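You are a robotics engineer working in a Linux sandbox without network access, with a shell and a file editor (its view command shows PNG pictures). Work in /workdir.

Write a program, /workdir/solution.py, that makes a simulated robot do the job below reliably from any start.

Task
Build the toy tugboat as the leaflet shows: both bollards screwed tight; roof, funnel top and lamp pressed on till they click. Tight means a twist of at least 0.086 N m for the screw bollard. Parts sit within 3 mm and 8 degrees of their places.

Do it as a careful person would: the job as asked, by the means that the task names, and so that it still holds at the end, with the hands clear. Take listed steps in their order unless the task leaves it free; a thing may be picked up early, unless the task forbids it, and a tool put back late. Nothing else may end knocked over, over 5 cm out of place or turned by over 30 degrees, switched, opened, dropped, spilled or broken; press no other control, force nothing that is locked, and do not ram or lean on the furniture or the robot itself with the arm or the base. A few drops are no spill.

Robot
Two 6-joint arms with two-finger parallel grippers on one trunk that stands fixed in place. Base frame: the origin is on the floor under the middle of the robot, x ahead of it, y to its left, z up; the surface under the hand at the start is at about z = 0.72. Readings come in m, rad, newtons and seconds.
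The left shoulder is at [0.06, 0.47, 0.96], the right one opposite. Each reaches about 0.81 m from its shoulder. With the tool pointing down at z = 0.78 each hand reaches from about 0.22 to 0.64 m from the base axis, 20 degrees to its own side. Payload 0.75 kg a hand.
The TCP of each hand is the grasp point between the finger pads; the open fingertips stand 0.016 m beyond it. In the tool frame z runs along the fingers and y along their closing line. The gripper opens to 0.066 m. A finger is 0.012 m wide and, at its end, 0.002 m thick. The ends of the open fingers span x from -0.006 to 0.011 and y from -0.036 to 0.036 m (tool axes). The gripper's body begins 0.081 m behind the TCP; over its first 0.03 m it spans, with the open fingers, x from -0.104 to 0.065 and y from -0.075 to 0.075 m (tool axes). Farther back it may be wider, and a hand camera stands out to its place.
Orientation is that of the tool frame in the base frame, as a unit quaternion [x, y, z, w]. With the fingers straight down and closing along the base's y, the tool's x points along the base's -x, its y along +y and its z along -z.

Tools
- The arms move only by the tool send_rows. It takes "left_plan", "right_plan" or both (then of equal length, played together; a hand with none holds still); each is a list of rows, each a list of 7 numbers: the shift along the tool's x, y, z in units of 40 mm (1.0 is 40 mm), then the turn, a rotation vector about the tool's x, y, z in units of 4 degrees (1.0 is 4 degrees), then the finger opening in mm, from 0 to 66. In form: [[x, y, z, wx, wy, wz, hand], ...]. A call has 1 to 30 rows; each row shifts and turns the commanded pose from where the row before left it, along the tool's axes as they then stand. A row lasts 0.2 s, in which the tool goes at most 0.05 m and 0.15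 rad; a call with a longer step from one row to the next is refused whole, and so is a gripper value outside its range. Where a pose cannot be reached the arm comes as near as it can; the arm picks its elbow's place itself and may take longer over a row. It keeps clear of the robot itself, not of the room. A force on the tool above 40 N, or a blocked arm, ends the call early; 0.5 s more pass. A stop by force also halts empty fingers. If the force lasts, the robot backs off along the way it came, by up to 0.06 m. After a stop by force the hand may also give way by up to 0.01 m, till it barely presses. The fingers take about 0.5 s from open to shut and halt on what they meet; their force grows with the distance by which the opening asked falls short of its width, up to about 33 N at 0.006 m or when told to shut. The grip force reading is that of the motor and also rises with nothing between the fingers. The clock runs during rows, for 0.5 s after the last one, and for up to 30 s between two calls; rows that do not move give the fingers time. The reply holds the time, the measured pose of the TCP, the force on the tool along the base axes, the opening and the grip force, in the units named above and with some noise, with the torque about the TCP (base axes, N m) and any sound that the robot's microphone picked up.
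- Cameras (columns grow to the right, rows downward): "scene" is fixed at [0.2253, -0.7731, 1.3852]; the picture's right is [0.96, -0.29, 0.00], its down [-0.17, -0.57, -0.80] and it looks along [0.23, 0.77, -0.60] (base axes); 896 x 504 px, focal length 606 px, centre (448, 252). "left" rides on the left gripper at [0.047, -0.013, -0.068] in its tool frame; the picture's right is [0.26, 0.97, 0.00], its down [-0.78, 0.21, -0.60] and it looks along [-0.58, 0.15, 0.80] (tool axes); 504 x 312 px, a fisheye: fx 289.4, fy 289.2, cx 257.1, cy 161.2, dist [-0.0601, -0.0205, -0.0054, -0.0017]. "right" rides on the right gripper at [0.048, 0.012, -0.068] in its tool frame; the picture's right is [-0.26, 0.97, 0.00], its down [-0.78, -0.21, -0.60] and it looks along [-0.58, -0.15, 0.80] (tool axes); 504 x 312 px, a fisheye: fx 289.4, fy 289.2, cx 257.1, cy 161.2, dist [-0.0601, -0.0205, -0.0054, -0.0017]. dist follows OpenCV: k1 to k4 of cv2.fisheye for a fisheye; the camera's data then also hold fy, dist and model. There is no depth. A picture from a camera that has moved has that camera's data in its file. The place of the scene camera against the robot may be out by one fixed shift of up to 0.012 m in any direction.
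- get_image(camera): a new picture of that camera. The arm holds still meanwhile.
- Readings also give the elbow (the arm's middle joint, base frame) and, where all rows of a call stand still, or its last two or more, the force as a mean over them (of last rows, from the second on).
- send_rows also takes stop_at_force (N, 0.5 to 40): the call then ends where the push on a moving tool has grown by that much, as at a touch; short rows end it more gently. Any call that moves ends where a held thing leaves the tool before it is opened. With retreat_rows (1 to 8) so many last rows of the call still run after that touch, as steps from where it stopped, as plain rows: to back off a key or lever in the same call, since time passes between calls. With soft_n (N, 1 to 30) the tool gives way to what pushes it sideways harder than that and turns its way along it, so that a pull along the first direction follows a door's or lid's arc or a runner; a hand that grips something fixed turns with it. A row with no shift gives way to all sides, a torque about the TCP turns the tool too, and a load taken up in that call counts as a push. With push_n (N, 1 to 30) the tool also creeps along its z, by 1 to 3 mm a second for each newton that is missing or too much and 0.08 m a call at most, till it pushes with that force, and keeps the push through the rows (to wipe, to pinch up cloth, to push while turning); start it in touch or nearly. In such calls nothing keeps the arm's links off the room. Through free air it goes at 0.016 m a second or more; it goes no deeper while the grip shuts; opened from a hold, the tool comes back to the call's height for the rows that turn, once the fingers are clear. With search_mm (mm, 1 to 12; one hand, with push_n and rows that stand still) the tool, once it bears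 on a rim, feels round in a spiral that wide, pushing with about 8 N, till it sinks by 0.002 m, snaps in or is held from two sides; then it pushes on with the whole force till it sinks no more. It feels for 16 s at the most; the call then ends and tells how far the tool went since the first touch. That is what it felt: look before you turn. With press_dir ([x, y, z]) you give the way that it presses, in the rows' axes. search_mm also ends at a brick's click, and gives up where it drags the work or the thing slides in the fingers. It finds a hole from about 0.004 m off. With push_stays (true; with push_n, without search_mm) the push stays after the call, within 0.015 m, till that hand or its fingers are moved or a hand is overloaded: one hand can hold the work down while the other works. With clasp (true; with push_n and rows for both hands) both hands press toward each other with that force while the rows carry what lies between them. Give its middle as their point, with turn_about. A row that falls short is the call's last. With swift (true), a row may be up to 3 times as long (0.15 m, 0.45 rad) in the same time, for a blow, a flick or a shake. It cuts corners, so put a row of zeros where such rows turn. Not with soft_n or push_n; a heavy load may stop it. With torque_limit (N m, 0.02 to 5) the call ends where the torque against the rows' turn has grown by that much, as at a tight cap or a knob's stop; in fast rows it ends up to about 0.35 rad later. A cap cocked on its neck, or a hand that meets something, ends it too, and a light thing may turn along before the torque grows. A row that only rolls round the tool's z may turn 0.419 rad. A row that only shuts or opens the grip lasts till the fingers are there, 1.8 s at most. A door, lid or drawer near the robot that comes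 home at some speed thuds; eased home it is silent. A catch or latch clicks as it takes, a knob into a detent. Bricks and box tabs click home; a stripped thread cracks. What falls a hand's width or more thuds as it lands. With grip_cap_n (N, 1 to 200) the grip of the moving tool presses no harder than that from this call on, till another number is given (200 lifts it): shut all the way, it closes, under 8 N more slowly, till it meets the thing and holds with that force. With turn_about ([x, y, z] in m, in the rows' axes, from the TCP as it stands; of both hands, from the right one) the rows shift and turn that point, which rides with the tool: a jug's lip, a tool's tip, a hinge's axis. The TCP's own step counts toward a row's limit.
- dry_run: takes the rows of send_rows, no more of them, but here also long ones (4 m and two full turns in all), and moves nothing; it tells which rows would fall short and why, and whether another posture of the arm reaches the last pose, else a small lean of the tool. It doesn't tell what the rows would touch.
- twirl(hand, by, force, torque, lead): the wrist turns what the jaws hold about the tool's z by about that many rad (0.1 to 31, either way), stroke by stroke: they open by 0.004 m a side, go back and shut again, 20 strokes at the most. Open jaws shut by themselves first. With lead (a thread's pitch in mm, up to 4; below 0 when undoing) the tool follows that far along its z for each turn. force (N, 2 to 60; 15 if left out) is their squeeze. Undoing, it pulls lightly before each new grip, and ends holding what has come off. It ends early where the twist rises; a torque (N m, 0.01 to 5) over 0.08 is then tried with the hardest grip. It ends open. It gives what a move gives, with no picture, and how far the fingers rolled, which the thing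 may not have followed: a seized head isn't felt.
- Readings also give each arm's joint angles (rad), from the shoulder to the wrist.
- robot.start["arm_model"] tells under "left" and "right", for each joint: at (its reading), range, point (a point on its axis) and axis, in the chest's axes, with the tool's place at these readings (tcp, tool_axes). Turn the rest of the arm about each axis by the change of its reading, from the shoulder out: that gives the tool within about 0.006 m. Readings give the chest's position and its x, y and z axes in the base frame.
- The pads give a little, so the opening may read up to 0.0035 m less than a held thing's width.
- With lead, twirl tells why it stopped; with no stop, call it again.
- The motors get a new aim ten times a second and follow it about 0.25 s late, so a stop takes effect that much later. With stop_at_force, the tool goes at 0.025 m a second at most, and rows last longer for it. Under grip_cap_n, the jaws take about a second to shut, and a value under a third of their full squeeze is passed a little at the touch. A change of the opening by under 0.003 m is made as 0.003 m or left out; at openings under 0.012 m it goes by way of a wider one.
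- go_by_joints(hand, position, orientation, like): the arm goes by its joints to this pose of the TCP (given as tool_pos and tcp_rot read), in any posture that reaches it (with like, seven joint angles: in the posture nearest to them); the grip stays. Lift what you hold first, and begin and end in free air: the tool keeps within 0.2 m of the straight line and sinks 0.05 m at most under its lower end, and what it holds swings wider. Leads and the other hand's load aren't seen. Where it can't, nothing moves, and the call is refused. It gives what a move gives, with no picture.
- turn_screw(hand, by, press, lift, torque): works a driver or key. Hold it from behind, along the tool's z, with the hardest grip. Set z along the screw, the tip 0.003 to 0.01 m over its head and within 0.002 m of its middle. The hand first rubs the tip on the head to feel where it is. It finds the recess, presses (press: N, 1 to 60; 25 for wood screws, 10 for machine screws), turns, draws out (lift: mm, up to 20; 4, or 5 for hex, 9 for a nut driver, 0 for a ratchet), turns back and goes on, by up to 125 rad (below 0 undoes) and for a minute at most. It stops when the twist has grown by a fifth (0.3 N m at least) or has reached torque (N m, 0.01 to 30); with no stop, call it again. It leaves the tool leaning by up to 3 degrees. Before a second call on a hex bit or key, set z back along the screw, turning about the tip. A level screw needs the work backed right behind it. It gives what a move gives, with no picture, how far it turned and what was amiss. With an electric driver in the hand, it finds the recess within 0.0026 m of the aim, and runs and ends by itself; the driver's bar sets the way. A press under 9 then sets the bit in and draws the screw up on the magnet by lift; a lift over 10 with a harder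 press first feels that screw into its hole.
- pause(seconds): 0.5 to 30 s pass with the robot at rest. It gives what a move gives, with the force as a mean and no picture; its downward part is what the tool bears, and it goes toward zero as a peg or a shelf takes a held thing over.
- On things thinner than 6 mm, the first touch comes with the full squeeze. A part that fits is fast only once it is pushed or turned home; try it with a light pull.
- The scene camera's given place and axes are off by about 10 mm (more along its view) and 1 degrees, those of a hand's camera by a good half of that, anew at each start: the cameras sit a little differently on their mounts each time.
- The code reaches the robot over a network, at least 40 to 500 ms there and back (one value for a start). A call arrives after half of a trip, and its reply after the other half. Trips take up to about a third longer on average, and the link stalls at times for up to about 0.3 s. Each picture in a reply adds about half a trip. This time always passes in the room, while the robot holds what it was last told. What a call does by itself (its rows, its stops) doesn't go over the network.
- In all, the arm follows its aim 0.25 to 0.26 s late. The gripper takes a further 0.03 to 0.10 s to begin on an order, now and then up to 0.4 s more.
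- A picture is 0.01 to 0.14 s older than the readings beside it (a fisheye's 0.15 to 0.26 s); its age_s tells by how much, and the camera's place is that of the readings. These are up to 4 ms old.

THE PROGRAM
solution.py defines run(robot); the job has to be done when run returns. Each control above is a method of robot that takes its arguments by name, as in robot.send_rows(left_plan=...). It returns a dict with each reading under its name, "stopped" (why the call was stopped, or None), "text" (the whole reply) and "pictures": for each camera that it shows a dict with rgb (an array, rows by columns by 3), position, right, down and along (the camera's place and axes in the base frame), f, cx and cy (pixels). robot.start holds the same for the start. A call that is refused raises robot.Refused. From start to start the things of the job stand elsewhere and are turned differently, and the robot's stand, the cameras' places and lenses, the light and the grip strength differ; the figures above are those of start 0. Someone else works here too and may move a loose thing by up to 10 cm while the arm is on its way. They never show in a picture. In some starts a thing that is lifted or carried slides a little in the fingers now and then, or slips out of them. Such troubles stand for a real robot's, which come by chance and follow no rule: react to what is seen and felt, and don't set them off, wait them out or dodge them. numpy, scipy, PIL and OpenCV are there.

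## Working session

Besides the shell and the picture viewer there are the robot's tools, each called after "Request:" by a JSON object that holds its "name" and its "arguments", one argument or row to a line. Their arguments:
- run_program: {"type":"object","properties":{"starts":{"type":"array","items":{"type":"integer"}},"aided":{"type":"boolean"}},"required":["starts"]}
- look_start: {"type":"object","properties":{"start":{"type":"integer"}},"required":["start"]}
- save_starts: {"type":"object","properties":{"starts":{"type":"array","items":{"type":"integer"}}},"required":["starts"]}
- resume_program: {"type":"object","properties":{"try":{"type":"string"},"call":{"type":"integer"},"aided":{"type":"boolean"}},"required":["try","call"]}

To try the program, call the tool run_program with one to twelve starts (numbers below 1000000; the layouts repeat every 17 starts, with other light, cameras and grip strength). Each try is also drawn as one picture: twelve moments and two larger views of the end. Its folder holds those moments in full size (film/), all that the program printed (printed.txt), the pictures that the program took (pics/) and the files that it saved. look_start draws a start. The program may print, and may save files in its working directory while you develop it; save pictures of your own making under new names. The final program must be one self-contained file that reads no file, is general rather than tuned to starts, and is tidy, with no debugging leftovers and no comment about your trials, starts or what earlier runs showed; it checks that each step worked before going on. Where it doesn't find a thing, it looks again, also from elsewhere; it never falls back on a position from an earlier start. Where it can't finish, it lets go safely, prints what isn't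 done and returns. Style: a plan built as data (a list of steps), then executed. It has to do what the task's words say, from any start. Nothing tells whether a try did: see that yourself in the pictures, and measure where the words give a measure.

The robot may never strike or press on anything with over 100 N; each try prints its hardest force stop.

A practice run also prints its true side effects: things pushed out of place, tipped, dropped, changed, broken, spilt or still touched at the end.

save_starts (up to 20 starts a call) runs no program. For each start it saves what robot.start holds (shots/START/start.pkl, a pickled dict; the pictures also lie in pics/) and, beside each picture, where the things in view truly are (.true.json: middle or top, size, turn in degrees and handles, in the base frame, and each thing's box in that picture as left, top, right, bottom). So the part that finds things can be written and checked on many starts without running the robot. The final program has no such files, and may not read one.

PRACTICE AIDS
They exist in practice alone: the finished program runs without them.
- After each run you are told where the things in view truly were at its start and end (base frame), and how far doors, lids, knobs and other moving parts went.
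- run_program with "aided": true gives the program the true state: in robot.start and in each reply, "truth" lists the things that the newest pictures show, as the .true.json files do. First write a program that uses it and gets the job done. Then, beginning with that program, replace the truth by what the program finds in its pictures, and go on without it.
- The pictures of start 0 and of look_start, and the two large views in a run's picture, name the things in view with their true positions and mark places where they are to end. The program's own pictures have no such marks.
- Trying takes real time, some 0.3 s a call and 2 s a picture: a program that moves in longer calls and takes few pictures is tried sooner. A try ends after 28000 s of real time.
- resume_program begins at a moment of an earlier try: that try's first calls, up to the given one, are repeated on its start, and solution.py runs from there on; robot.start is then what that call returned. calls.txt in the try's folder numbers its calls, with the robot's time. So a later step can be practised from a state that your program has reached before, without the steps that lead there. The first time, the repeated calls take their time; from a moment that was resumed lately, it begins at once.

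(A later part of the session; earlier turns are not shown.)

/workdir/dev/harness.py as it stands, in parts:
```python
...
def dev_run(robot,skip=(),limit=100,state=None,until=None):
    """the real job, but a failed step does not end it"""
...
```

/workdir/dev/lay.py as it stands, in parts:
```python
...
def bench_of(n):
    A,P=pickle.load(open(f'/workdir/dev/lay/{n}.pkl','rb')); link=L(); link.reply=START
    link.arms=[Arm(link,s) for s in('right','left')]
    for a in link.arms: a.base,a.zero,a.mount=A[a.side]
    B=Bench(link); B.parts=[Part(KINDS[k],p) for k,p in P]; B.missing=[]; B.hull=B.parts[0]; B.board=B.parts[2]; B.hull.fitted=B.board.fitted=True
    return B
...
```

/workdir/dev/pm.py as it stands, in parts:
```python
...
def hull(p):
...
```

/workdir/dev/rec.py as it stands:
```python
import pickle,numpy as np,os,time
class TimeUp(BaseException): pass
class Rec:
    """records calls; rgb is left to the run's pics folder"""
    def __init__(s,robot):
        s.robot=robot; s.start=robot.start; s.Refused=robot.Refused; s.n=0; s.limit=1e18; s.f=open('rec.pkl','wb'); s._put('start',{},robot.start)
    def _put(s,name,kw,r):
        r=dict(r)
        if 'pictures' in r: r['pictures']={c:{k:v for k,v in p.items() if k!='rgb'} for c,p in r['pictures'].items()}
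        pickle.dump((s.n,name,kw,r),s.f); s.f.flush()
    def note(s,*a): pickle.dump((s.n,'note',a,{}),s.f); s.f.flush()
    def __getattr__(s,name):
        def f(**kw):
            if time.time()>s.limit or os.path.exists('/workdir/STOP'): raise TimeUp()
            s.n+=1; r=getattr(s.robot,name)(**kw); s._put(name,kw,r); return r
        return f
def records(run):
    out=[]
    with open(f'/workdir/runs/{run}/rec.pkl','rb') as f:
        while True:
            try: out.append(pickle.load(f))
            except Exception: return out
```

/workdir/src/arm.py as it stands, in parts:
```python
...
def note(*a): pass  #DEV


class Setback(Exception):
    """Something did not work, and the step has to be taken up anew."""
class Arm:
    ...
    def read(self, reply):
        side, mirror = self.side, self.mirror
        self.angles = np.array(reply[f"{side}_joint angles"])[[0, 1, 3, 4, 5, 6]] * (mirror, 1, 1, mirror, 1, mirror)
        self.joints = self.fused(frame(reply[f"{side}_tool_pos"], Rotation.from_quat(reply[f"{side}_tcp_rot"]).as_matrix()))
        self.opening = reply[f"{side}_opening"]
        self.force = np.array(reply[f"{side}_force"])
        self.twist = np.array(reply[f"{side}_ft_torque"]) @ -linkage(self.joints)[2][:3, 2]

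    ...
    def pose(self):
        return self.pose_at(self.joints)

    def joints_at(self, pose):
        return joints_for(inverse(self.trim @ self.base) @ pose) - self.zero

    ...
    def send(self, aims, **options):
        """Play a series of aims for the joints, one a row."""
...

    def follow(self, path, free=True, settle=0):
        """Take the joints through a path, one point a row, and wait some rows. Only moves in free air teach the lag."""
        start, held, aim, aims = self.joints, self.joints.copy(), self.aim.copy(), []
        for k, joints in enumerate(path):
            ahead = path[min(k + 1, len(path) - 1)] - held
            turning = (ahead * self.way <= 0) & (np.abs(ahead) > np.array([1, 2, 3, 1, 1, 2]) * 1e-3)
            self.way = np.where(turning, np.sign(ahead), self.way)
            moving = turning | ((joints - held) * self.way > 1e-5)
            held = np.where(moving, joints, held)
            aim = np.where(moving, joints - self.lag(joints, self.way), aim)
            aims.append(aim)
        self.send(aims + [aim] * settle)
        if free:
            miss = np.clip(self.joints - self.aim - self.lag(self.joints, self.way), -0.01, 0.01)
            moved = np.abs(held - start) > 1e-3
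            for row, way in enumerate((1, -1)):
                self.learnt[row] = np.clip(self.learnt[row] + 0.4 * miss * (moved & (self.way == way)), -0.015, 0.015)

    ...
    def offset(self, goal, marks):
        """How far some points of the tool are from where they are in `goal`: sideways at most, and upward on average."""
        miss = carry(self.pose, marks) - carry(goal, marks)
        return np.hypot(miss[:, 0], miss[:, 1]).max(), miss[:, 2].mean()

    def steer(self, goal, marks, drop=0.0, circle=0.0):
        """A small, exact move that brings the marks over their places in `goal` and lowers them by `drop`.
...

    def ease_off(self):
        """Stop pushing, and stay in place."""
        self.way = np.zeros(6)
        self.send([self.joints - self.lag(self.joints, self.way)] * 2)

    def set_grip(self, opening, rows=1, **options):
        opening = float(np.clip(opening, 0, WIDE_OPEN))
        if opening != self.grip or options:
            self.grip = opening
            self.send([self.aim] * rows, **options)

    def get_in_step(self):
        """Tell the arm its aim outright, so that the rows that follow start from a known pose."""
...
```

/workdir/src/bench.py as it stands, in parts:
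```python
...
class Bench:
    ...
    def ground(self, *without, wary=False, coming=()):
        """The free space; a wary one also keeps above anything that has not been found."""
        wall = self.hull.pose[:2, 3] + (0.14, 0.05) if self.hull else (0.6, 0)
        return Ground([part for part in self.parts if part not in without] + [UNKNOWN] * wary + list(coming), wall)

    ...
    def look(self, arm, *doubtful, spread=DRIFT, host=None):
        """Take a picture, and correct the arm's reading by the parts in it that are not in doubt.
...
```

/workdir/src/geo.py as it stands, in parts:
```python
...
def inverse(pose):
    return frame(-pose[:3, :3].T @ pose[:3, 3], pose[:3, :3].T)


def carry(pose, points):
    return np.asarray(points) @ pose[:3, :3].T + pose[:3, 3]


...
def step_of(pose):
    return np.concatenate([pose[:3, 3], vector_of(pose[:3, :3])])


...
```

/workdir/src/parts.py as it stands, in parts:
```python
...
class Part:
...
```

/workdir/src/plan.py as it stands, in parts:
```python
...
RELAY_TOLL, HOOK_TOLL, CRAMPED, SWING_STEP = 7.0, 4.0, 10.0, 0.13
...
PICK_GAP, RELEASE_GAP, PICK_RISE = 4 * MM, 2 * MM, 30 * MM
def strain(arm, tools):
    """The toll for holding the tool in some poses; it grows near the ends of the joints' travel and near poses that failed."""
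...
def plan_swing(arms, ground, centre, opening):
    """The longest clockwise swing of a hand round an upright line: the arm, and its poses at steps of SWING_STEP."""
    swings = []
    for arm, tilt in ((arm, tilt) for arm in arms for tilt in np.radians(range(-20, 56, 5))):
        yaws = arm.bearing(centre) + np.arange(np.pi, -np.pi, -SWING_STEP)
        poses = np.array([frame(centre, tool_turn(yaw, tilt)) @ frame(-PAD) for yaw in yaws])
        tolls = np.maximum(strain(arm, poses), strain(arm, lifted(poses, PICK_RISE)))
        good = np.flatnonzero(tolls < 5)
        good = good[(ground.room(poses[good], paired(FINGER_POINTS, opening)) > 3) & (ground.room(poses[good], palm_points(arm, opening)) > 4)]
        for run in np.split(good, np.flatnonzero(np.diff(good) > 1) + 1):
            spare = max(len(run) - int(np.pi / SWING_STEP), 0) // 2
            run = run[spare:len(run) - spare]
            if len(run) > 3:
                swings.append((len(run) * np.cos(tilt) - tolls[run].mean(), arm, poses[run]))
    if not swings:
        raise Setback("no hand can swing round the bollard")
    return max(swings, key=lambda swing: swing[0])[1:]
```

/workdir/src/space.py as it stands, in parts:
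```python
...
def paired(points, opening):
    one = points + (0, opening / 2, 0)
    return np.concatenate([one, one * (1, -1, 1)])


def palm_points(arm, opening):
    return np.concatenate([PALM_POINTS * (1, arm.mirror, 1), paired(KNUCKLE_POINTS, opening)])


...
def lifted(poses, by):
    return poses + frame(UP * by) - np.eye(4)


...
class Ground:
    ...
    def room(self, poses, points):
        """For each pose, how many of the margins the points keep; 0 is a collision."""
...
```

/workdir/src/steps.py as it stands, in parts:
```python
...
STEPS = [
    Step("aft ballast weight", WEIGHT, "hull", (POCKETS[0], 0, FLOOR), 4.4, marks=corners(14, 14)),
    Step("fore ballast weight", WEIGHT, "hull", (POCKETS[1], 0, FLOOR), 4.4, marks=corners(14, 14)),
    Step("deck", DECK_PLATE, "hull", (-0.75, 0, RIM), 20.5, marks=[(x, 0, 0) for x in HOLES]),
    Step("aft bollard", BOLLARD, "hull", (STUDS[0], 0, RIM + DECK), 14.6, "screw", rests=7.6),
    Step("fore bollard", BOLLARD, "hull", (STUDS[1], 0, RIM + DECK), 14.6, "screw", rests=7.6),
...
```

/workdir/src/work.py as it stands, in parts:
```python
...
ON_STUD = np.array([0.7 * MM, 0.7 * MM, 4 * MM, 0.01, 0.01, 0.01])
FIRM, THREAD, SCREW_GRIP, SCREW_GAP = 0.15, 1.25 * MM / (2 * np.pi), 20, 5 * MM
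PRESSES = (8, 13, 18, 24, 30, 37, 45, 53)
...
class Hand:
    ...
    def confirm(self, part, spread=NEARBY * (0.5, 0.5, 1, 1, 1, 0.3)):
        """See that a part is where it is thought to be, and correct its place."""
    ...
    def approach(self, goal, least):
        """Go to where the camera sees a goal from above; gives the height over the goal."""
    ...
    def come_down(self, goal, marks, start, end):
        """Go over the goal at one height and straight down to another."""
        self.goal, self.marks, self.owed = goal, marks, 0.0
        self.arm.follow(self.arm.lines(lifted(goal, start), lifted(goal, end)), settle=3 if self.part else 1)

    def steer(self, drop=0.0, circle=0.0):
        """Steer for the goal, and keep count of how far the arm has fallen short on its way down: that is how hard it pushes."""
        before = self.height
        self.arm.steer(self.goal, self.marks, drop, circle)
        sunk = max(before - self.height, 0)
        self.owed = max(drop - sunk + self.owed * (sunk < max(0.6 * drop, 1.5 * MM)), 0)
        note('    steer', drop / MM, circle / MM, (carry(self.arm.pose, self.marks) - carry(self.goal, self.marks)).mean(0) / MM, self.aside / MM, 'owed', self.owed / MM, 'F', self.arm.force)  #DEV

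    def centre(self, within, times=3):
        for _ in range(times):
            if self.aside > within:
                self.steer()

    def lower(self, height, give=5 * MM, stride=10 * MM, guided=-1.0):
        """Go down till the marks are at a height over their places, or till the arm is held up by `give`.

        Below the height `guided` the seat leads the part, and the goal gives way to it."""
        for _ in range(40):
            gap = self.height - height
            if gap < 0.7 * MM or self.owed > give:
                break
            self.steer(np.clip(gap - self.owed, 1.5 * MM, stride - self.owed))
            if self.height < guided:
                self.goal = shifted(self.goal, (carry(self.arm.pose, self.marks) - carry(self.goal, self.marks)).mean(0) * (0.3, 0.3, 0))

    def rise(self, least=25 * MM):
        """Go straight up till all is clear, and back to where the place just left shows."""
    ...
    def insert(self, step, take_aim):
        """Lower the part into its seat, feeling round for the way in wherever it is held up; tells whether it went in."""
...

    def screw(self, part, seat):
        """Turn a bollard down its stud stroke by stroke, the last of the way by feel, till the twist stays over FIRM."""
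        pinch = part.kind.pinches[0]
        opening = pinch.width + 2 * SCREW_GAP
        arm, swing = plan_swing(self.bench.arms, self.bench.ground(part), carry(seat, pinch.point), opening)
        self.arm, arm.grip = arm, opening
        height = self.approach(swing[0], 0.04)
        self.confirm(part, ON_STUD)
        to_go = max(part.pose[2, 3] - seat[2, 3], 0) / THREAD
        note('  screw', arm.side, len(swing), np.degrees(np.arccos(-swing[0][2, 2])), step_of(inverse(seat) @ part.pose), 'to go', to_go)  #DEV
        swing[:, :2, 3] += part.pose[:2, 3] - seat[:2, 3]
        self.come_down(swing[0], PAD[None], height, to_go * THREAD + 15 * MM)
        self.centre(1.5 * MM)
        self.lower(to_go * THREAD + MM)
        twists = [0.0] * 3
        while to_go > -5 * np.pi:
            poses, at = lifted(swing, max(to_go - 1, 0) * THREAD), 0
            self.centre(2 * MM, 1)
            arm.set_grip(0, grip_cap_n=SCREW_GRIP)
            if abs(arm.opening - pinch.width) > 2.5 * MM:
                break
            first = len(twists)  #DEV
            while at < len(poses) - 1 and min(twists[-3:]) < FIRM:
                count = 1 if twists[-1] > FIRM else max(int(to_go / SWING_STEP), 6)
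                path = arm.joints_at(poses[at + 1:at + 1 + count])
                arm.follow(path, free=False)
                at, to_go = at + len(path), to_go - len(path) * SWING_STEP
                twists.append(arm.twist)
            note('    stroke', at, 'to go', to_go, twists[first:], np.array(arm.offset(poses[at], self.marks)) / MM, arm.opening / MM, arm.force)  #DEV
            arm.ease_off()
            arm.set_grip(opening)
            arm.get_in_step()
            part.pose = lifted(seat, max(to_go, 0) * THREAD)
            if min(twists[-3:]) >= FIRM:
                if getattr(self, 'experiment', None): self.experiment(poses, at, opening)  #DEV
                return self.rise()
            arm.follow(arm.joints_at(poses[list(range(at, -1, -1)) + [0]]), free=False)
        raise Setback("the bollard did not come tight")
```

```bash
cd /workdir; cp -r src src_bak_028; python3 - <<'E'
import re
p='src/arm.py'; s=open(p).read()
s=s.replace('''    def follow(self, path, free=True, settle=0):''','''    def follow(self, path, free=True, settle=0, **options):''')
s=s.replace('''        self.send(aims + [aim] * settle)
''','''        self.send(aims + [aim] * settle, **options)
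''')
s=s.replace('''    def ease_off(self):''','''    def turn(self, poses, limit):
        """Go through some poses; tells whether a twist of `limit` stopped the hand on the way."""
        try:
            self.follow(self.joints_at(poses), free=False, torque_limit=limit)
        except Setback as stop:
            note('      stop', str(stop))  #DEV
            if "torque" not in str(stop):
                raise
            return True
        return False

    def ease_off(self):''')
open(p,'w').write(s)

p='src/work.py'; s=open(p).read()
s=s.replace('''FIRM, THREAD, SCREW_GRIP, SCREW_GAP = 0.15,''','''FIRM, THREAD, SCREW_GRIP, SCREW_GAP = 0.13,''')
s=s.replace('''        for _ in range(40):
            gap = self.height - height
            if gap < 0.7 * MM or self.owed > give:
                break
            self.steer(np.clip(gap - self.owed, 1.5 * MM, stride - self.owed))
''','''        before = self.height
        for _ in range(40):
            gap, sunk, before = self.height - height, before - self.height, self.height
            if gap < 0.7 * MM or self.owed > give + (sunk > 2 * MM) * (stride - give - 1.5 * MM):
                break
            self.steer(np.clip(gap - self.owed, 1.5 * MM, stride - self.owed))
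''')
i=s.index('    def screw(self')
s=s[:i]+'''    def screw(self, part, seat):
        """Turn a bollard down its stud stroke by stroke, till a twist of FIRM stops the hand, and does so again in a new grip."""
        pinch = part.kind.pinches[0]
        opening = pinch.width + 2 * SCREW_GAP
        arm, swing = plan_swing(self.bench.arms, self.bench.ground(part), carry(seat, pinch.point), opening)
        self.arm, arm.grip = arm, opening
        arm.shunned.append(swing[0])
        height = self.approach(swing[0], PICK_RISE)
        self.confirm(part, ON_STUD)
        to_go, stopped = max(part.pose[2, 3] - seat[2, 3], 0) / THREAD, False
        note('  screw', arm.side, len(swing), np.degrees(np.arccos(-swing[0][2, 2])), step_of(inverse(seat) @ part.pose), 'to go', to_go)  #DEV
        swing[:, :2, 3] += part.pose[:2, 3] - seat[:2, 3]
        self.come_down(swing[0], PAD[None], height, to_go * THREAD + 15 * MM)
        self.centre(1.5 * MM)
        while to_go > -5 * np.pi:
            poses = lifted(swing[:6] if stopped else swing, max(to_go - 1, 0) * THREAD)
            self.goal, self.owed = poses[0], 0.0
            self.lower(2 * MM)
            self.centre(2 * MM, 2)
            arm.set_grip(0, grip_cap_n=SCREW_GRIP)
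            if abs(arm.opening - pinch.width) > 2.5 * MM or self.height > 4.5 * MM:
                raise Setback("the fingers did not close on the bollard")
            before, stopped = stopped, arm.turn(poses[1:], FIRM)
            at = np.linalg.norm(poses[:, :3, :3] - arm.pose[:3, :3], axis=(1, 2)).argmin()
            to_go -= at * SWING_STEP
            note('    stroke', at, 'to go', to_go, stopped, arm.twist, np.array(arm.offset(poses[at], self.marks)) / MM, arm.opening / MM, arm.force)  #DEV
            arm.ease_off()
            arm.set_grip(opening)
            arm.get_in_step()
            part.pose = lifted(seat, max(to_go, 0) * THREAD)
            if before and stopped:
                arm.shunned.pop()
                return self.rise()
            arm.follow(arm.joints_at(poses[list(range(at, -1, -1)) + [0]]), free=False)
        raise Setback("the bollard did not come tight")
'''
open(p,'w').write(s)

p='src/plan.py'; s=open(p).read()
old=s[s.index("        good = np.flatnonzero(tolls < 5)"):s.index("    if not swings:")]
new='''        free = np.flatnonzero(tolls < 6)
        free = free[(ground.room(poses[free], paired(FINGER_POINTS, opening)) > 3) & (ground.room(poses[free], palm_points(arm, opening)) > 4)]
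        for good in (free[tolls[free] < limit] for limit in (1.5, 2.5, 4, 6)):
            for run in np.split(good, np.flatnonzero(np.diff(good) > 1) + 1):
                spare = max(len(run) - int(np.pi / SWING_STEP), 0) // 2
                run = run[spare:len(run) - spare]
                if len(run) > 6:
                    swings.append((len(run) * np.cos(tilt) - 3 * tolls[run].max(), arm, poses[run]))
'''
s=s.replace(old,new); open(p,'w').write(s)
E
cd dev; cat > t30.py <<'E'
from lay import *
for n in range(17):
    B=bench_of(n); out=[]
    B.parts=[p for p in B.parts if p.kind is not DECK_PLATE]; B.parts.append(Part(DECK_PLATE,B.hull.pose@STEPS[2].offset))
    for st in STEPS[3:5]:
        seat=B.hull.pose@st.offset; pinch=BOLLARD.pinches[0]
        arm,sw=plan_swing(B.arms,B.ground(),carry(seat,pinch.point),pinch.width+2*SCREW_GAP)
        t=np.maximum(strain(arm,sw),strain(arm,lifted(sw,PICK_RISE)))
        out.append(f'{arm.side:5s} n{len(sw)} tilt {np.degrees(np.arccos(-sw[0][2,2])):.0f} toll {t.max():.1f}')
    print(n,B.hull.pose[:2,3].round(2),' | '.join(out))
E
python3 t30.py
```

```text
0 [ 0.56 -0.08] left  n13 tilt 35 toll 1.3 | right n25 tilt 0 toll 0.1
1 [0.51 0.02] left  n25 tilt 0 toll 0.1 | right n25 tilt 5 toll 0.9
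2 [0.46 0.07] left  n25 tilt 5 toll 0.1 | right n25 tilt 5 toll 0.7
3 [0.51 0.02] left  n25 tilt 5 toll 0.1 | right n22 tilt 20 toll 1.1
4 [0.56 0.02] left  n21 tilt 15 toll 0.8 | right n17 tilt 30 toll 0.8
5 [ 0.46 -0.13] right n21 tilt 20 toll 1.0 | right n25 tilt 0 toll 0.1
6 [0.51 0.07] left  n25 tilt 0 toll 0.1 | right n17 tilt 25 toll 1.0
7 [ 0.46 -0.13] right n20 tilt 20 toll 1.0 | right n25 tilt 0 toll 0.1
8 [ 0.5  -0.07] left  n17 tilt 20 toll 0.7 | right n25 tilt 0 toll 0.1
9 [0.51 0.02] left  n25 tilt 0 toll 0.1 | right n23 tilt 15 toll 0.9
10 [ 0.51 -0.03] left  n23 tilt 15 toll 1.2 | right n25 tilt 5 toll 0.1
11 [ 0.51 -0.13] right n17 tilt 25 toll 1.3 | right n25 tilt 0 toll 0.1
12 [ 0.57 -0.03] left  n15 tilt 25 toll 0.7 | right n19 tilt 20 toll 0.7
13 [0.46 0.02] left  n25 tilt 0 toll 0.1 | right n25 tilt 0 toll 0.1
14 [ 0.56 -0.08] left  n12 tilt 30 toll 1.0 | right n25 tilt 5 toll 0.2
15 [ 0.46 -0.03] left  n25 tilt 0 toll 0.1 | right n25 tilt 0 toll 0.1
16 [0.51 0.02] left  n25 tilt 0 toll 0.1 | right n23 tilt 15 toll 1.0
```

```bash
cd /workdir; cat > build.py <<'E'
"""concatenate the sources into one tidy file"""
import re,sys
ORDER='geo vis arm parts space scene bench plan steps work job'.split()
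out=[open('/workdir/src/head.txt').read().rstrip('\n')+'\n']
for name in ORDER:
    lines=[l for l in open(f'/workdir/src/{name}.py').read().split('\n') if '#DEV' not in l and not re.match(r'from \w+ import \*',l)]
    out.append('\n'.join(lines).strip('\n')+'\n')
text=out[0]+out[1]+''.join('\n\n'+t for t in out[2:])
text=re.sub(r'\n{4,}','\n\n\n',text)
open(sys.argv[1] if len(sys.argv)>1 else '/workdir/solution.py','w').write(text)
E
cat > src/head.txt <<'E'
"""Builds the toy tugboat.

The hands' cameras survey the table: models of the parts are fitted to the pictures, which also calibrates the arms.
Then the list STEPS is worked through. Each part is gripped, lowered into its seat, screwed or pressed if that is asked,
and looked at in its place. A step that goes wrong is taken up anew from a fresh look.
"""
E
python3 build.py /tmp/final.py; python3 -m pyflakes /tmp/final.py 2>&1 | head; python3 -c "
import sys; sys.path.insert(0,'/tmp'); import final; print(len(final.STEPS))"; grep -n "note(" /tmp/final.py | head; wc /tmp/final.py
cat > solution.py <<'E'
import sys; sys.path[:0]=['/workdir/dev']
from harness import *
def run(robot):
    jobmod.TRIES=3
    dev_run(robot,limit=110)
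E
rm -f STOP; df -h /workdir | tail -1
```

```text
python3.13: No module named pyflakes
20
  2409  15394 127390 /tmp/final.py
/dev/vda        252G  3.1G   79G   4% /
```

Request:
{"name": "run_program", "arguments": {
  "starts": [0,6,7,12,13,14,15,16],
  "aided": true
}}

```text
start 0: the program ran to its end; ended at 1978 s after 1069 calls; force stops 0; side effects: none; picture: runs/029_start0/film.png
truly, at the start (base frame, m): ballast weight middle [0.657, 0.278, 0.738], turned -46.0 degrees; ballast weight middle [0.437, 0.101, 0.738], turned 76.0 degrees; toy tug deck middle [0.405, -0.065, 0.737], turned -89.0 degrees; toy tug cabin middle [0.643, -0.291, 0.771], turned 94.0 degrees; wheelhouse middle [0.535, -0.27, 0.746], turned -88.0 degrees; red funnel ring middle [0.399, -0.253, 0.735], turned 101.0 degrees; white funnel ring middle [0.462, -0.255, 0.735], turned 86.0 degrees; red funnel ring middle [0.614, -0.373, 0.735], turned -7.0 degrees; toy mast middle [0.375, -0.292, 0.761], turned -83.0 degrees; pennant middle [0.366, -0.332, 0.737], turned 140.0 degrees; life ring middle [0.408, 0.252, 0.733], turned -85.0 degrees; toy barrel middle [0.519, 0.124, 0.742], turned -102.0 degrees; life ring middle [0.47, 0.157, 0.733], turned 39.0 degrees; toy barrel middle [0.37, 0.118, 0.742], turned -95.0 degrees; paddle wheel middle [0.61, 0.18, 0.751], turned -76.0 degrees; screw bollard middle [0.475, 0.266, 0.738], turned 16.0 degrees
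truly, at the end (base frame, m): toy tug deck middle [0.559, -0.076, 0.781], turned -89.0 degrees; toy tug cabin middle [0.558, -0.076, 0.821], turned -89.0 degrees; wheelhouse middle [0.559, -0.102, 0.832], turned -89.0 degrees; red funnel ring middle [0.558, -0.05, 0.849], turned -143.0 degrees; white funnel ring middle [0.558, -0.05, 0.835], turned 164.0 degrees; red funnel ring middle [0.558, -0.05, 0.821], turned -16.0 degrees; toy mast middle [0.56, -0.102, 0.89], turned 58.0 degrees; pennant middle [0.559, -0.09, 0.892], turned -88.0 degrees; life ring middle [0.523, 0.0, 0.783], turned -22.0 degrees; toy barrel middle [0.531, -0.147, 0.792], turned -129.0 degrees; life ring middle [0.592, 0.0, 0.783], turned 91.0 degrees; toy barrel middle [0.589, -0.146, 0.792], turned -121.0 degrees; paddle wheel middle [0.559, 0.088, 0.764], turned -90.0 degrees; screw bollard middle [0.56, -0.181, 0.788], turned -56.0 degrees; screw bollard middle [0.558, 0.033, 0.788], turned -49.0 degrees; wheelhouse roof middle [0.559, -0.102, 0.858], turned -89.0 degrees
undone [] astray []

start 6: the program ran to its end; ended at 3246 s after 1570 calls; force stops 0; side effects: none; picture: runs/029_start6/film.png
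truly, at the start (base frame, m): ballast weight middle [0.439, 0.4, 0.738], turned -72.0 degrees; ballast weight middle [0.494, 0.351, 0.738], turned 28.0 degrees; toy tug deck middle [0.355, 0.085, 0.737], turned -89.0 degrees; toy tug cabin middle [0.604, -0.178, 0.771], turned 75.0 degrees; wheelhouse middle [0.316, -0.208, 0.746], turned 53.0 degrees; red funnel ring middle [0.603, 0.049, 0.735], turned 18.0 degrees; white funnel ring middle [0.422, -0.245, 0.735], turned 5.0 degrees; red funnel ring middle [0.418, -0.161, 0.735], turned -124.0 degrees; toy mast middle [0.325, -0.142, 0.761], turned -83.0 degrees; pennant middle [0.31, -0.073, 0.737], turned -3.0 degrees; life ring middle [0.33, 0.395, 0.733], turned -91.0 degrees; toy barrel middle [0.38, 0.268, 0.742], turned -95.0 degrees; life ring middle [0.344, 0.335, 0.733], turned 62.0 degrees; toy barrel middle [0.297, 0.308, 0.742], turned -17.0 degrees; paddle wheel middle [0.55, 0.337, 0.751], turned 1.0 degrees; screw bollard middle [0.611, 0.42, 0.738], turned 32.0 degrees
truly, at the end (base frame, m): toy tug deck middle [0.509, 0.071, 0.781], turned -92.0 degrees; toy tug cabin middle [0.51, 0.071, 0.821], turned -92.0 degrees; wheelhouse middle [0.509, 0.043, 0.832], turned -92.0 degrees; red funnel ring middle [0.511, 0.096, 0.821], turned -36.0 degrees; white funnel ring middle [0.511, 0.097, 0.835], turned -54.0 degrees; red funnel ring middle [0.511, 0.097, 0.849], turned -9.0 degrees; toy mast middle [0.509, 0.043, 0.89], turned -35.0 degrees; pennant middle [0.509, 0.055, 0.892], turned -92.0 degrees; life ring middle [0.477, 0.148, 0.783], turned -125.0 degrees; toy barrel middle [0.536, -0.001, 0.792], turned -30.0 degrees; life ring middle [0.547, 0.146, 0.783], turned -35.0 degrees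; toy barrel middle [0.479, 0.001, 0.792], turned -153.0 degrees; paddle wheel middle [0.514, 0.236, 0.764], turned -91.0 degrees; screw bollard middle [0.507, -0.033, 0.788], turned 26.0 degrees; screw bollard middle [0.512, 0.181, 0.788], turned -134.0 degrees; wheelhouse roof middle [0.509, 0.043, 0.858], turned -92.0 degrees
funnel top: the funnel top cannot be gripped the right way
funnel top: the fingers did not get down beside the funnel top
funnel top: the fingers did not get down beside the funnel top
FAILED funnel top Setback('funnel top keeps going wrong')
undone [] astray []

start 7: the program ran to its end; ended at 2009 s after 990 calls; force stops 0; side effects: none; picture: runs/029_start7/film.png
truly, at the start (base frame, m): ballast weight middle [0.466, 0.221, 0.738], turned 65.0 degrees; ballast weight middle [0.435, 0.125, 0.738], turned -84.0 degrees; toy tug deck middle [0.275, -0.079, 0.737], turned 101.0 degrees; toy tug cabin middle [0.525, -0.38, 0.771], turned -88.0 degrees; wheelhouse middle [0.457, -0.326, 0.746], turned -90.0 degrees; red funnel ring middle [0.352, -0.284, 0.735], turned -163.0 degrees; white funnel ring middle [0.373, -0.446, 0.735], turned -74.0 degrees; red funnel ring middle [0.322, -0.347, 0.735], turned -39.0 degrees; toy mast middle [0.275, -0.342, 0.761], turned -83.0 degrees; pennant middle [0.239, -0.386, 0.737], turned 65.0 degrees; life ring middle [0.28, 0.195, 0.733], turned -91.0 degrees; toy barrel middle [0.517, 0.078, 0.742], turned -145.0 degrees; life ring middle [0.401, 0.189, 0.733], turned -163.0 degrees; toy barrel middle [0.334, 0.096, 0.742], turned 125.0 degrees; paddle wheel middle [0.54, 0.158, 0.751], turned 172.0 degrees; screw bollard middle [0.341, 0.21, 0.738], turned -74.0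 degrees
truly, at the end (base frame, m): toy tug deck middle [0.462, -0.125, 0.781], turned -90.0 degrees; toy tug cabin middle [0.462, -0.125, 0.821], turned -89.0 degrees; wheelhouse middle [0.463, -0.151, 0.832], turned -89.0 degrees; red funnel ring middle [0.462, -0.098, 0.821], turned 166.0 degrees; white funnel ring middle [0.462, -0.099, 0.835], turned -84.0 degrees; red funnel ring middle [0.462, -0.099, 0.849], turned 16.0 degrees; toy mast middle [0.463, -0.151, 0.89], turned -81.0 degrees; pennant middle [0.467, -0.139, 0.892], turned -110.0 degrees; life ring middle [0.426, -0.049, 0.783], turned 11.0 degrees; toy barrel middle [0.434, -0.196, 0.792], turned -137.0 degrees; life ring middle [0.497, -0.049, 0.783], turned -95.0 degrees; toy barrel middle [0.491, -0.195, 0.792], turned 85.0 degrees; paddle wheel middle [0.46, 0.039, 0.764], turned 90.0 degrees; screw bollard middle [0.461, -0.231, 0.788], turned -135.0 degrees; screw bollard middle [0.46, -0.017, 0.788], turned -2.0 degrees; wheelhouse roof middle [0.463, -0.151, 0.858], turned -90.0 degrees
fore ballast weight: the left arm was stopped: stopped in row 4 (left hand): the held thing left the tool; the commanded pose is now the measured one
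pennant: the pennant does not sit in its place
undone [] astray ['pennant', 'lamp']

start 12: the program ran to its end; ended at 2370 s after 1270 calls; force stops 0; side effects: none; picture: runs/029_start12/film.png
truly, at the start (base frame, m): ballast weight middle [0.583, 0.328, 0.738], turned 35.0 degrees; ballast weight middle [0.597, 0.194, 0.738], turned 165.0 degrees; toy tug deck middle [0.405, -0.015, 0.737], turned -89.0 degrees; toy tug cabin middle [0.66, -0.298, 0.771], turned 9.0 degrees; wheelhouse middle [0.377, -0.192, 0.746], turned 6.0 degrees; red funnel ring middle [0.437, -0.22, 0.735], turned -82.0 degrees; white funnel ring middle [0.455, -0.329, 0.735], turned -89.0 degrees; red funnel ring middle [0.455, -0.267, 0.735], turned -95.0 degrees; toy mast middle [0.375, -0.242, 0.761], turned -83.0 degrees; pennant middle [0.378, -0.288, 0.737], turned 0.0 degrees; life ring middle [0.393, 0.318, 0.733], turned -174.0 degrees; toy barrel middle [0.55, 0.18, 0.742], turned 100.0 degrees; life ring middle [0.35, 0.262, 0.733], turned -70.0 degrees; toy barrel middle [0.474, 0.167, 0.742], turned 50.0 degrees; paddle wheel middle [0.41, 0.174, 0.751], turned -176.0 degrees; screw bollard middle [0.512, 0.3, 0.738], turned -44.0 degrees
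truly, at the end (base frame, m): toy tug deck middle [0.562, -0.028, 0.781], turned -90.0 degrees; toy tug cabin middle [0.668, -0.267, 0.75], turned -36.0 degrees; wheelhouse middle [0.377, -0.192, 0.746], turned 6.0 degrees; red funnel ring middle [0.437, -0.22, 0.735], turned -82.0 degrees; white funnel ring middle [0.455, -0.329, 0.735], turned -89.0 degrees; red funnel ring middle [0.455, -0.267, 0.735], turned -95.0 degrees; toy mast middle [0.375, -0.242, 0.761], turned -83.0 degrees; pennant middle [0.378, -0.288, 0.737], turned 0.0 degrees; life ring middle [0.597, 0.048, 0.783], turned -111.0 degrees; toy barrel middle [0.534, -0.1, 0.792], turned 135.0 degrees; life ring middle [0.527, 0.047, 0.783], turned -93.0 degrees; toy barrel middle [0.592, -0.099, 0.792], turned 2.0 degrees; paddle wheel middle [0.562, 0.137, 0.764], turned -90.0 degrees; screw bollard middle [0.562, -0.133, 0.788], turned -132.0 degrees; screw bollard middle [0.561, 0.081, 0.788], turned 78.0 degrees; wheelhouse roof middle [0.537, -0.244, 0.739], turned -46.0 degrees
aft ballast weight: the left arm was stopped: stopped in row 9 (left hand): the held thing left the tool; the commanded pose is now the measured one
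aft bollard: the left arm was stopped: stopped in row 4 (left hand): the held thing left the tool; the commanded pose is now the measured one
cabin: the right arm was stopped: stopped in row 5 (right hand): the held thing left the tool; the commanded pose is now the measured one
cabin: no cabin is to be seen
cabin: no cabin is to be seen
FAILED cabin Setback('cabin keeps going wrong')
undone [] astray []

start 13: the program ran to its end; ended at 2011 s after 1005 calls; force stops 0; side effects: none; picture: runs/029_start13/film.png
truly, at the start (base frame, m): ballast weight middle [0.489, 0.375, 0.738], turned -11.0 degrees; ballast weight middle [0.472, 0.231, 0.738], turned 66.0 degrees; toy tug deck middle [0.305, 0.035, 0.737], turned -89.0 degrees; toy tug cabin middle [0.552, -0.291, 0.771], turned 138.0 degrees; wheelhouse middle [0.418, -0.18, 0.746], turned -27.0 degrees; red funnel ring middle [0.233, -0.224, 0.735], turned 18.0 degrees; white funnel ring middle [0.313, -0.298, 0.735], turned 10.0 degrees; red funnel ring middle [0.565, 0.004, 0.735], turned 50.0 degrees; toy mast middle [0.275, -0.192, 0.761], turned -83.0 degrees; pennant middle [0.262, -0.288, 0.737], turned -119.0 degrees; life ring middle [0.369, 0.355, 0.733], turned -171.0 degrees; toy barrel middle [0.316, 0.22, 0.742], turned -58.0 degrees; life ring middle [0.261, 0.293, 0.733], turned 92.0 degrees; toy barrel middle [0.365, 0.231, 0.742], turned -18.0 degrees; paddle wheel middle [0.525, 0.315, 0.751], turned -89.0 degrees; screw bollard middle [0.421, 0.37, 0.738], turned 111.0 degrees
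truly, at the end (base frame, m): toy tug deck middle [0.461, 0.022, 0.781], turned -91.0 degrees; toy tug cabin middle [0.461, 0.021, 0.821], turned -91.0 degrees; wheelhouse middle [0.461, -0.005, 0.832], turned 89.0 degrees; red funnel ring middle [0.461, 0.048, 0.821], turned -113.0 degrees; white funnel ring middle [0.462, 0.047, 0.835], turned -60.0 degrees; red funnel ring middle [0.462, 0.047, 0.849], turned 3.0 degrees; toy mast middle [0.46, -0.005, 0.89], turned -171.0 degrees; pennant middle [0.46, 0.007, 0.892], turned -92.0 degrees; life ring middle [0.497, 0.097, 0.783], turned 89.0 degrees; toy barrel middle [0.431, -0.048, 0.792], turned 20.0 degrees; life ring middle [0.428, 0.099, 0.783], turned 91.0 degrees; toy barrel middle [0.488, -0.05, 0.792], turned 58.0 degrees; paddle wheel middle [0.464, 0.187, 0.764], turned -91.0 degrees; screw bollard middle [0.459, -0.082, 0.788], turned -27.0 degrees; screw bollard middle [0.463, 0.132, 0.788], turned -119.0 degrees; wheelhouse roof middle [0.461, -0.005, 0.858], turned -91.0 degrees
undone [] astray []

start 14: the program ran to its end; ended at 2324 s after 1195 calls; force stops 0; side effects: none; picture: runs/029_start14/film.png
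truly, at the start (base frame, m): ballast weight middle [0.555, 0.26, 0.738], turned -155.0 degrees; ballast weight middle [0.615, 0.146, 0.738], turned -102.0 degrees; toy tug deck middle [0.405, -0.065, 0.737], turned -89.0 degrees; toy tug cabin middle [0.625, -0.33, 0.771], turned -88.0 degrees; wheelhouse middle [0.535, -0.27, 0.746], turned -88.0 degrees; red funnel ring middle [0.455, -0.255, 0.735], turned -86.0 degrees; white funnel ring middle [0.455, -0.379, 0.735], turned -89.0 degrees; red funnel ring middle [0.431, -0.317, 0.735], turned 100.0 degrees; toy mast middle [0.375, -0.292, 0.761], turned -83.0 degrees; pennant middle [0.367, -0.333, 0.737], turned 84.0 degrees; life ring middle [0.38, 0.245, 0.733], turned -91.0 degrees; toy barrel middle [0.44, 0.125, 0.742], turned 111.0 degrees; life ring middle [0.363, 0.182, 0.733], turned 92.0 degrees; toy barrel middle [0.565, 0.164, 0.742], turned 17.0 degrees; paddle wheel middle [0.625, 0.215, 0.751], turned -89.0 degrees; screw bollard middle [0.437, 0.259, 0.738], turned 39.0 degrees
truly, at the end (base frame, m): toy tug deck middle [0.56, -0.076, 0.781], turned -88.0 degrees; toy tug cabin middle [0.561, -0.075, 0.821], turned -88.0 degrees; wheelhouse middle [0.562, -0.102, 0.832], turned -88.0 degrees; red funnel ring middle [0.559, -0.05, 0.821], turned -9.0 degrees; white funnel ring middle [0.559, -0.05, 0.835], turned 4.0 degrees; red funnel ring middle [0.56, -0.05, 0.849], turned 52.0 degrees; toy mast middle [0.562, -0.102, 0.89], turned 36.0 degrees; pennant middle [0.562, -0.09, 0.892], turned -88.0 degrees; life ring middle [0.523, 0.0, 0.783], turned -15.0 degrees; toy barrel middle [0.591, -0.146, 0.792], turned 40.0 degrees; life ring middle [0.592, 0.001, 0.783], turned 160.0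 degrees; toy barrel middle [0.533, -0.147, 0.792], turned -62.0 degrees; paddle wheel middle [0.556, 0.088, 0.764], turned -88.0 degrees; screw bollard middle [0.562, -0.182, 0.788], turned -117.0 degrees; screw bollard middle [0.558, 0.032, 0.788], turned -7.0 degrees; wheelhouse roof middle [0.562, -0.102, 0.858], turned -89.0 degrees
aft ballast weight: the right arm was stopped: stopped in row 6 (right hand): the held thing left the tool; the commanded pose is now the measured one
fore ballast weight: the ballast weight is not where it was
pennant: the pennant does not sit in its place
undone [] astray []

start 15: the program ran to its end; ended at 2155 s after 1024 calls; force stops 0; side effects: none; picture: runs/029_start15/film.png
truly, at the start (base frame, m): ballast weight middle [0.55, 0.322, 0.738], turned -166.0 degrees; ballast weight middle [0.407, 0.245, 0.738], turned 120.0 degrees; toy tug deck middle [0.305, -0.015, 0.737], turned -89.0 degrees; toy tug cabin middle [0.494, -0.349, 0.771], turned -120.0 degrees; wheelhouse middle [0.447, -0.205, 0.746], turned 61.0 degrees; red funnel ring middle [0.256, -0.322, 0.735], turned -162.0 degrees; white funnel ring middle [0.367, -0.347, 0.735], turned -133.0 degrees; red funnel ring middle [0.549, 0.001, 0.735], turned 110.0 degrees; toy mast middle [0.275, -0.242, 0.761], turned -83.0 degrees; pennant middle [0.361, -0.279, 0.737], turned -66.0 degrees; life ring middle [0.319, 0.316, 0.733], turned 165.0 degrees; toy barrel middle [0.427, 0.197, 0.742], turned 118.0 degrees; life ring middle [0.262, 0.216, 0.733], turned 175.0 degrees; toy barrel middle [0.378, 0.196, 0.742], turned 76.0 degrees; paddle wheel middle [0.525, 0.265, 0.751], turned -89.0 degrees; screw bollard middle [0.385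, 0.313, 0.738], turned -92.0 degrees
truly, at the end (base frame, m): ballast weight middle [0.63, 0.212, 0.73], turned 54.0 degrees; toy tug deck middle [0.461, -0.026, 0.781], turned -91.0 degrees; toy tug cabin middle [0.461, -0.025, 0.821], turned -91.0 degrees; wheelhouse middle [0.461, -0.052, 0.832], turned 89.0 degrees; red funnel ring middle [0.462, 0.001, 0.821], turned 102.0 degrees; white funnel ring middle [0.462, 0.001, 0.835], turned -8.0 degrees; red funnel ring middle [0.461, 0.001, 0.849], turned 38.0 degrees; toy mast middle [0.462, -0.051, 0.89], turned 26.0 degrees; pennant middle [0.463, -0.039, 0.892], turned -98.0 degrees; life ring middle [0.427, 0.05, 0.783], turned 82.0 degrees; toy barrel middle [0.489, -0.097, 0.792], turned 160.0 degrees; life ring middle [0.496, 0.05, 0.783], turned -76.0 degrees; toy barrel middle [0.43, -0.096, 0.792], turned -19.0 degrees; paddle wheel middle [0.463, 0.138, 0.764], turned -91.0 degrees; screw bollard middle [0.461, 0.083, 0.788], turned -136.0 degrees; screw bollard middle [0.458, -0.131, 0.788], turned 161.0 degrees
clearing the way: the red funnel ring is not where it was
aft ballast weight: the left arm was stopped: stopped in row 10 (left hand): the held thing left the tool; the commanded pose is now the measured one
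fore ballast weight: there is no way to grip the ballast weight
fore ballast weight: there is no way to grip the ballast weight
fore ballast weight: there is no way to grip the ballast weight
FAILED fore ballast weight Setback('fore ballast weight keeps going wrong')
lamp: the lamp did not go in
lamp: the lamp is not where it was
undone [] astray []

start 16: the program ran to its end; ended at 3301 s after 1519 calls; force stops 0; side effects: none; picture: runs/029_start16/film.png
truly, at the start (base frame, m): ballast weight middle [0.61, 0.374, 0.738], turned -38.0 degrees; ballast weight middle [0.455, 0.238, 0.738], turned -154.0 degrees; toy tug deck middle [0.355, 0.035, 0.737], turned -89.0 degrees; toy tug cabin middle [0.575, -0.23, 0.771], turned -88.0 degrees; wheelhouse middle [0.485, -0.17, 0.746], turned -88.0 degrees; red funnel ring middle [0.609, -0.025, 0.735], turned 11.0 degrees; white funnel ring middle [0.394, -0.168, 0.735], turned 168.0 degrees; red funnel ring middle [0.405, -0.217, 0.735], turned -95.0 degrees; toy mast middle [0.325, -0.192, 0.761], turned -83.0 degrees; pennant middle [0.328, -0.238, 0.737], turned 0.0 degrees; life ring middle [0.33, 0.345, 0.733], turned -91.0 degrees; toy barrel middle [0.449, 0.319, 0.742], turned -101.0 degrees; life ring middle [0.33, 0.277, 0.733], turned -83.0 degrees; toy barrel middle [0.408, 0.306, 0.742], turned -166.0 degrees; paddle wheel middle [0.582, 0.265, 0.751], turned 27.0 degrees; screw bollard middle [0.52, 0.378, 0.738], turned -60.0 degrees
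truly, at the end (base frame, m): toy tug deck middle [0.512, 0.023, 0.781], turned -89.0 degrees; toy tug cabin middle [0.511, 0.023, 0.821], turned -89.0 degrees; wheelhouse middle [0.511, -0.004, 0.832], turned -89.0 degrees; red funnel ring middle [0.511, 0.049, 0.849], turned -42.0 degrees; white funnel ring middle [0.511, 0.049, 0.835], turned -89.0 degrees; red funnel ring middle [0.511, 0.049, 0.821], turned -154.0 degrees; toy mast middle [0.514, -0.034, 0.799], turned 105.0 degrees; pennant middle [0.517, -0.05, 0.787], turned 66.0 degrees; life ring middle [0.476, 0.098, 0.783], turned -54.0 degrees; toy barrel middle [0.542, -0.047, 0.792], turned -56.0 degrees; life ring middle [0.546, 0.099, 0.783], turned 11.0 degrees; toy barrel middle [0.484, -0.048, 0.792], turned -114.0 degrees; paddle wheel middle [0.51, 0.189, 0.764], turned -89.0 degrees; screw bollard middle [0.513, -0.081, 0.788], turned 46.0 degrees; wheelhouse roof middle [0.511, -0.004, 0.858], turned -89.0 degrees; funnel top middle [0.511, 0.049, 0.865], turned 116.0 degrees
lamp: the lamp has slipped out
lamp: no lamp is to be seen
lamp: no lamp is to be seen
FAILED lamp Setback('lamp keeps going wrong')
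mast: there is no way to grip the mast
mast: there is no way to grip the mast
mast: there is no way to grip the mast
FAILED mast Setback('mast keeps going wrong')
pennant: the pennant is not where it was
pennant: there is no way to grip the pennant
pennant: there is no way to grip the pennant
FAILED pennant Setback('pennant keeps going wrong')
FAILED inspection ValueError('list.remove(x): x not in list')
undone ['mast', 'pennant'] astray []
```

```bash
cd /workdir; ls runs | tail -9; for s in 0 6 7 12 13 14 15 16; do echo == $s; grep "stroke\|screw \|  stop" runs/029_start$s/log.txt | awk '/screw/ || /True/ || /stop/' | cut -c1-200; done
```

```text
028_start7
029_start0
029_start12
029_start13
029_start14
029_start15
029_start16
029_start6
029_start7
== 0
 223   screw left 12 30.00 [0.1 1.3 6.8 -0.2 0.3 14.2] to go 34.26
 384       stop the left arm was stopped: stopped in row 5 (left hand): the torque grew by the amount asked; the commanded pose is now the measured one
 384     stroke 4 to go -3.44 True -0.08 [2.2 -0.7] 24.40 [-2.5 2.6 -0.7]
 390       stop the left arm was stopped: stopped in row 2 (left hand): the torque grew by the amount asked; the commanded pose is now the measured one
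 390     stroke 0 to go -3.44 True -0.21 [2.0 0.0] 24.40 [-2.9 5.2 -0.7]
 448   screw right 25 0.00 [0.4 -0.0 7.0 0.9 -0.0 0.1] to go 35.24
 525       stop the right arm was stopped: stopped in row 4 (right hand): the torque grew by the amount asked; the commanded pose is now the measured one
 525     stroke 2 to go -2.46 True -0.17 [1.4 -0.6] 24.40 [-0.5 -0.7 0.4]
 531       stop the right arm was stopped: stopped in row 3 (right hand): the torque grew by the amount asked; the commanded pose is now the measured one
 531     stroke 1 to go -2.59 True -0.25 [0.8 1.1] 24.40 [-0.9 -1.3 2.0]
== 6
 459   screw left 25 0.00 [-0.6 0.2 7.3 0.7 -0.4 0.4] to go 36.58
 536       stop the left arm was stopped: stopped in row 5 (left hand): the torque grew by the amount asked; the commanded pose is now the measured one
 536     stroke 3 to go -1.25 True -0.17 [0.3 0.6] 24.60 [-1.4 1.4 0.8]
 543       stop the left arm was stopped: stopped in row 2 (left hand): the torque grew by the amount asked; the commanded pose is now the measured one
 543     stroke 0 to go -1.25 True -0.15 [1.2 2.0] 24.80 [-1.2 1.6 0.9]
 578   screw right 17 25.00 [-0.1 0.8 7.1 -0.1 0.0 90.2] to go 35.71
 705       stop the right arm was stopped: stopped in row 4 (right hand): the torque grew by the amount asked; the commanded pose is now the measured one
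 705     stroke 3 to go -2.12 True -0.04 [2.7 0.1] 24.40 [-2.9 -2.4 -2.3]
 713       stop the right arm was stopped: stopped in row 5 (right hand): the torque grew by the amount asked; the commanded pose is now the measured one
 713     stroke 5 to go -2.77 True -0.18 [3.1 -1.4] 24.40 [-1.1 -0.8 0.1]
== 7
 231   screw right 20 20.00 [-0.4 -0.5 7.6 0.6 0.0 -0.0] to go 38.18
 326       stop the right arm was stopped: stopped in row 12 (right hand): the torque grew by the amount asked; the commanded pose is now the measured one
 326     stroke 10 to go -0.17 True -0.16 [2.3 -0.5] 24.40 [-1.6 -0.7 3.1]
 332       stop the right arm was stopped: stopped in row 3 (right hand): the torque grew by the amount asked; the commanded pose is now the measured one
 332     stroke 0 to go -0.17 True -0.10 [2.7 -0.4] 24.80 [-5.3 -3.5 -1.6]
 390   screw right 25 0.00 [0.8 -0.7 7.1 0.5 0.1 0.3] to go 35.55
 467       stop the right arm was stopped: stopped in row 7 (right hand): the torque grew by the amount asked; the commanded pose is now the measured one
 467     stroke 5 to go -2.54 True -0.22 [1.4 0.4] 24.40 [-0.2 1.8 0.2]
 473       stop the right arm was stopped: stopped in row 3 (right hand): the torque grew by the amount asked; the commanded pose is now the measured one
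 473     stroke 0 to go -2.54 True -0.26 [2.0 0.3] 24.40 [-0.9 -0.5 -0.5]
== 12
 324   screw left 15 25.00 [0.1 0.1 7.4 0.5 -0.1 45.3] to go 37.07
 452       stop the left arm was stopped: stopped in row 14 (left hand): the torque grew by the amount asked; the commanded pose is now the measured one
 452     stroke 14 to go -1.15 True -0.22 [3.2 -4.4] 24.50 [2.3 -0.8 3.7]
 458       stop the left arm was stopped: stopped in row 3 (left hand): the torque grew by the amount asked; the commanded pose is now the measured one
 458     stroke 2 to go -1.41 True -0.14 [3.1 -2.4] 24.50 [-4.2 3.7 -1.0]
 513   screw right 19 20.00 [-0.2 0.2 6.0 0.9 0.3 -0.4] to go 30.40
 626       stop the right arm was stopped: stopped in row 3 (right hand): the torque grew by the amount asked; the commanded pose is now the measured one
 626     stroke 1 to go -11.85 True -0.14 [2.3 0.8] 24.50 [-5.1 -2.6 -2.3]
 632       stop the right arm was stopped: stopped in row 3 (right hand): the torque grew by the amount asked; the commanded pose is now the measured one
 632     stroke 1 to go -11.98 True -0.20 [2.3 0.5] 24.50 [-4.3 -2.4 -2.6]
== 13
 251   screw left 25 0.00 [-0.3 -0.1 7.8 0.3 -0.1 0.1] to go 39.16
 337       stop the left arm was stopped: stopped in row 8 (left hand): the torque grew by the amount asked; the commanded pose is now the measured one
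 337     stroke 5 to go 1.07 True -0.21 [1.7 1.6] 24.40 [2.1 0.2 4.4]
 343       stop the left arm was stopped: stopped in row 3 (left hand): the torque grew by the amount asked; the commanded pose is now the measured one
 343     stroke 0 to go 1.07 True -0.22 [0.5 1.7] 24.40 [1.3 0.0 4.4]
 381   screw right 25 0.00 [-0.4 -0.5 7.2 -0.4 0.1 -0.1] to go 35.96
 459       stop the right arm was stopped: stopped in row 6 (right hand): the torque grew by the amount asked; the commanded pose is now the measured one
 459     stroke 3 to go -1.87 True -0.24 [1.4 1.8] 24.40 [0.6 1.6 1.6]
 465       stop the right arm was stopped: stopped in row 2 (right hand): the torque grew by the amount asked; the commanded pose is now the measured one
 465     stroke 0 to go -1.87 True -0.16 [0.9 1.1] 24.60 [0.4 0.4 3.3]
== 14
 357   screw left 13 30.00 [0.1 0.3 7.0 0.2 0.3 164.8] to go 35.31
 509       stop the left arm was stopped: stopped in row 5 (left hand): the torque grew by the amount asked; the commanded pose is now the measured one
 509     stroke 3 to go -2.52 True -0.16 [1.9 -0.3] 24.40 [-2.1 3.0 -1.3]
 515       stop the left arm was stopped: stopped in row 2 (left hand): the torque grew by the amount asked; the commanded pose is now the measured one
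 515     stroke 0 to go -2.52 True -0.10 [0.3 -0.5] 24.70 [-3.3 3.4 -0.5]
 576   screw right 25 5.00 [0.2 -1.0 6.6 0.5 0.3 -0.2] to go 33.00
 655       stop the right arm was stopped: stopped in row 16 (right hand): the torque grew by the amount asked; the commanded pose is now the measured one
 655     stroke 14 to go -6.26 True -0.26 [0.7 -0.1] 24.40 [-2.6 -1.3 0.8]
 661       stop the right arm was stopped: stopped in row 4 (right hand): the torque grew by the amount asked; the commanded pose is now the measured one
 661     stroke 2 to go -6.52 True -0.23 [1.4 0.6] 24.40 [-4.8 -1.7 -2.3]
== 15
 229   screw left 25 0.00 [-0.2 -0.5 7.8 -0.5 0.6 0.1] to go 39.16
 306       stop the left arm was stopped: stopped in row 8 (left hand): the torque grew by the amount asked; the commanded pose is now the measured one
 306     stroke 6 to go 0.94 True -0.20 [1.6 1.9] 24.40 [0.9 0.4 1.4]
 312       stop the left arm was stopped: stopped in row 3 (left hand): the torque grew by the amount asked; the commanded pose is now the measured one
 312     stroke 0 to go 0.94 True -0.18 [0.5 2.1] 24.60 [0.3 -0.4 -0.1]
 347   screw right 25 0.00 [0.3 -0.6 6.8 -0.0 0.0 -0.0] to go 34.09
 424       stop the right arm was stopped: stopped in row 4 (right hand): the torque grew by the amount asked; the commanded pose is now the measured one
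 424     stroke 2 to go -3.61 True -0.16 [1.6 0.7] 24.40 [0.5 0.5 0.8]
 431       stop the right arm was stopped: stopped in row 3 (right hand): the torque grew by the amount asked; the commanded pose is now the measured one
 431     stroke 2 to go -3.87 True -0.17 [2.4 0.1] 24.40 [0.1 -0.4 0.7]
== 16
 290   screw left 25 0.00 [-0.4 0.1 7.5 0.5 -0.3 -0.1] to go 37.60
 372       stop the left arm was stopped: stopped in row 7 (left hand): the torque grew by the amount asked; the commanded pose is now the measured one
 372     stroke 4 to go -0.36 True -0.16 [1.1 1.7] 24.60 [-0.2 -0.6 -0.1]
 378       stop the left arm was stopped: stopped in row 3 (left hand): the torque grew by the amount asked; the commanded pose is now the measured one
 378     stroke 1 to go -0.49 True -0.15 [0.7 1.9] 24.60 [3.1 -1.8 3.1]
 412   screw right 23 15.00 [-0.2 -0.4 7.2 -0.0 0.3 0.5] to go 36.09
 494       stop the right arm was stopped: stopped in row 6 (right hand): the torque grew by the amount asked; the commanded pose is now the measured one
 494     stroke 4 to go -1.61 True -0.21 [1.7 -1.2] 24.60 [-3.2 -3.3 -0.8]
 506       stop the right arm was stopped: stopped in row 2 (right hand): the torque grew by the amount asked; the commanded pose is now the measured one
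 506     stroke 0 to go -2.26 True -0.27 [2.0 -1.6] 24.40 [-4.3 -3.4 -1.9]
 512       stop the right arm was stopped: stopped in row 3 (right hand): the torque grew by the amount asked; the commanded pose is now the measured one
 512     stroke 0 to go -2.26 True -0.24 [1.1 -0.8] 24.60 [-3.9 -4.0 -1.8]
```

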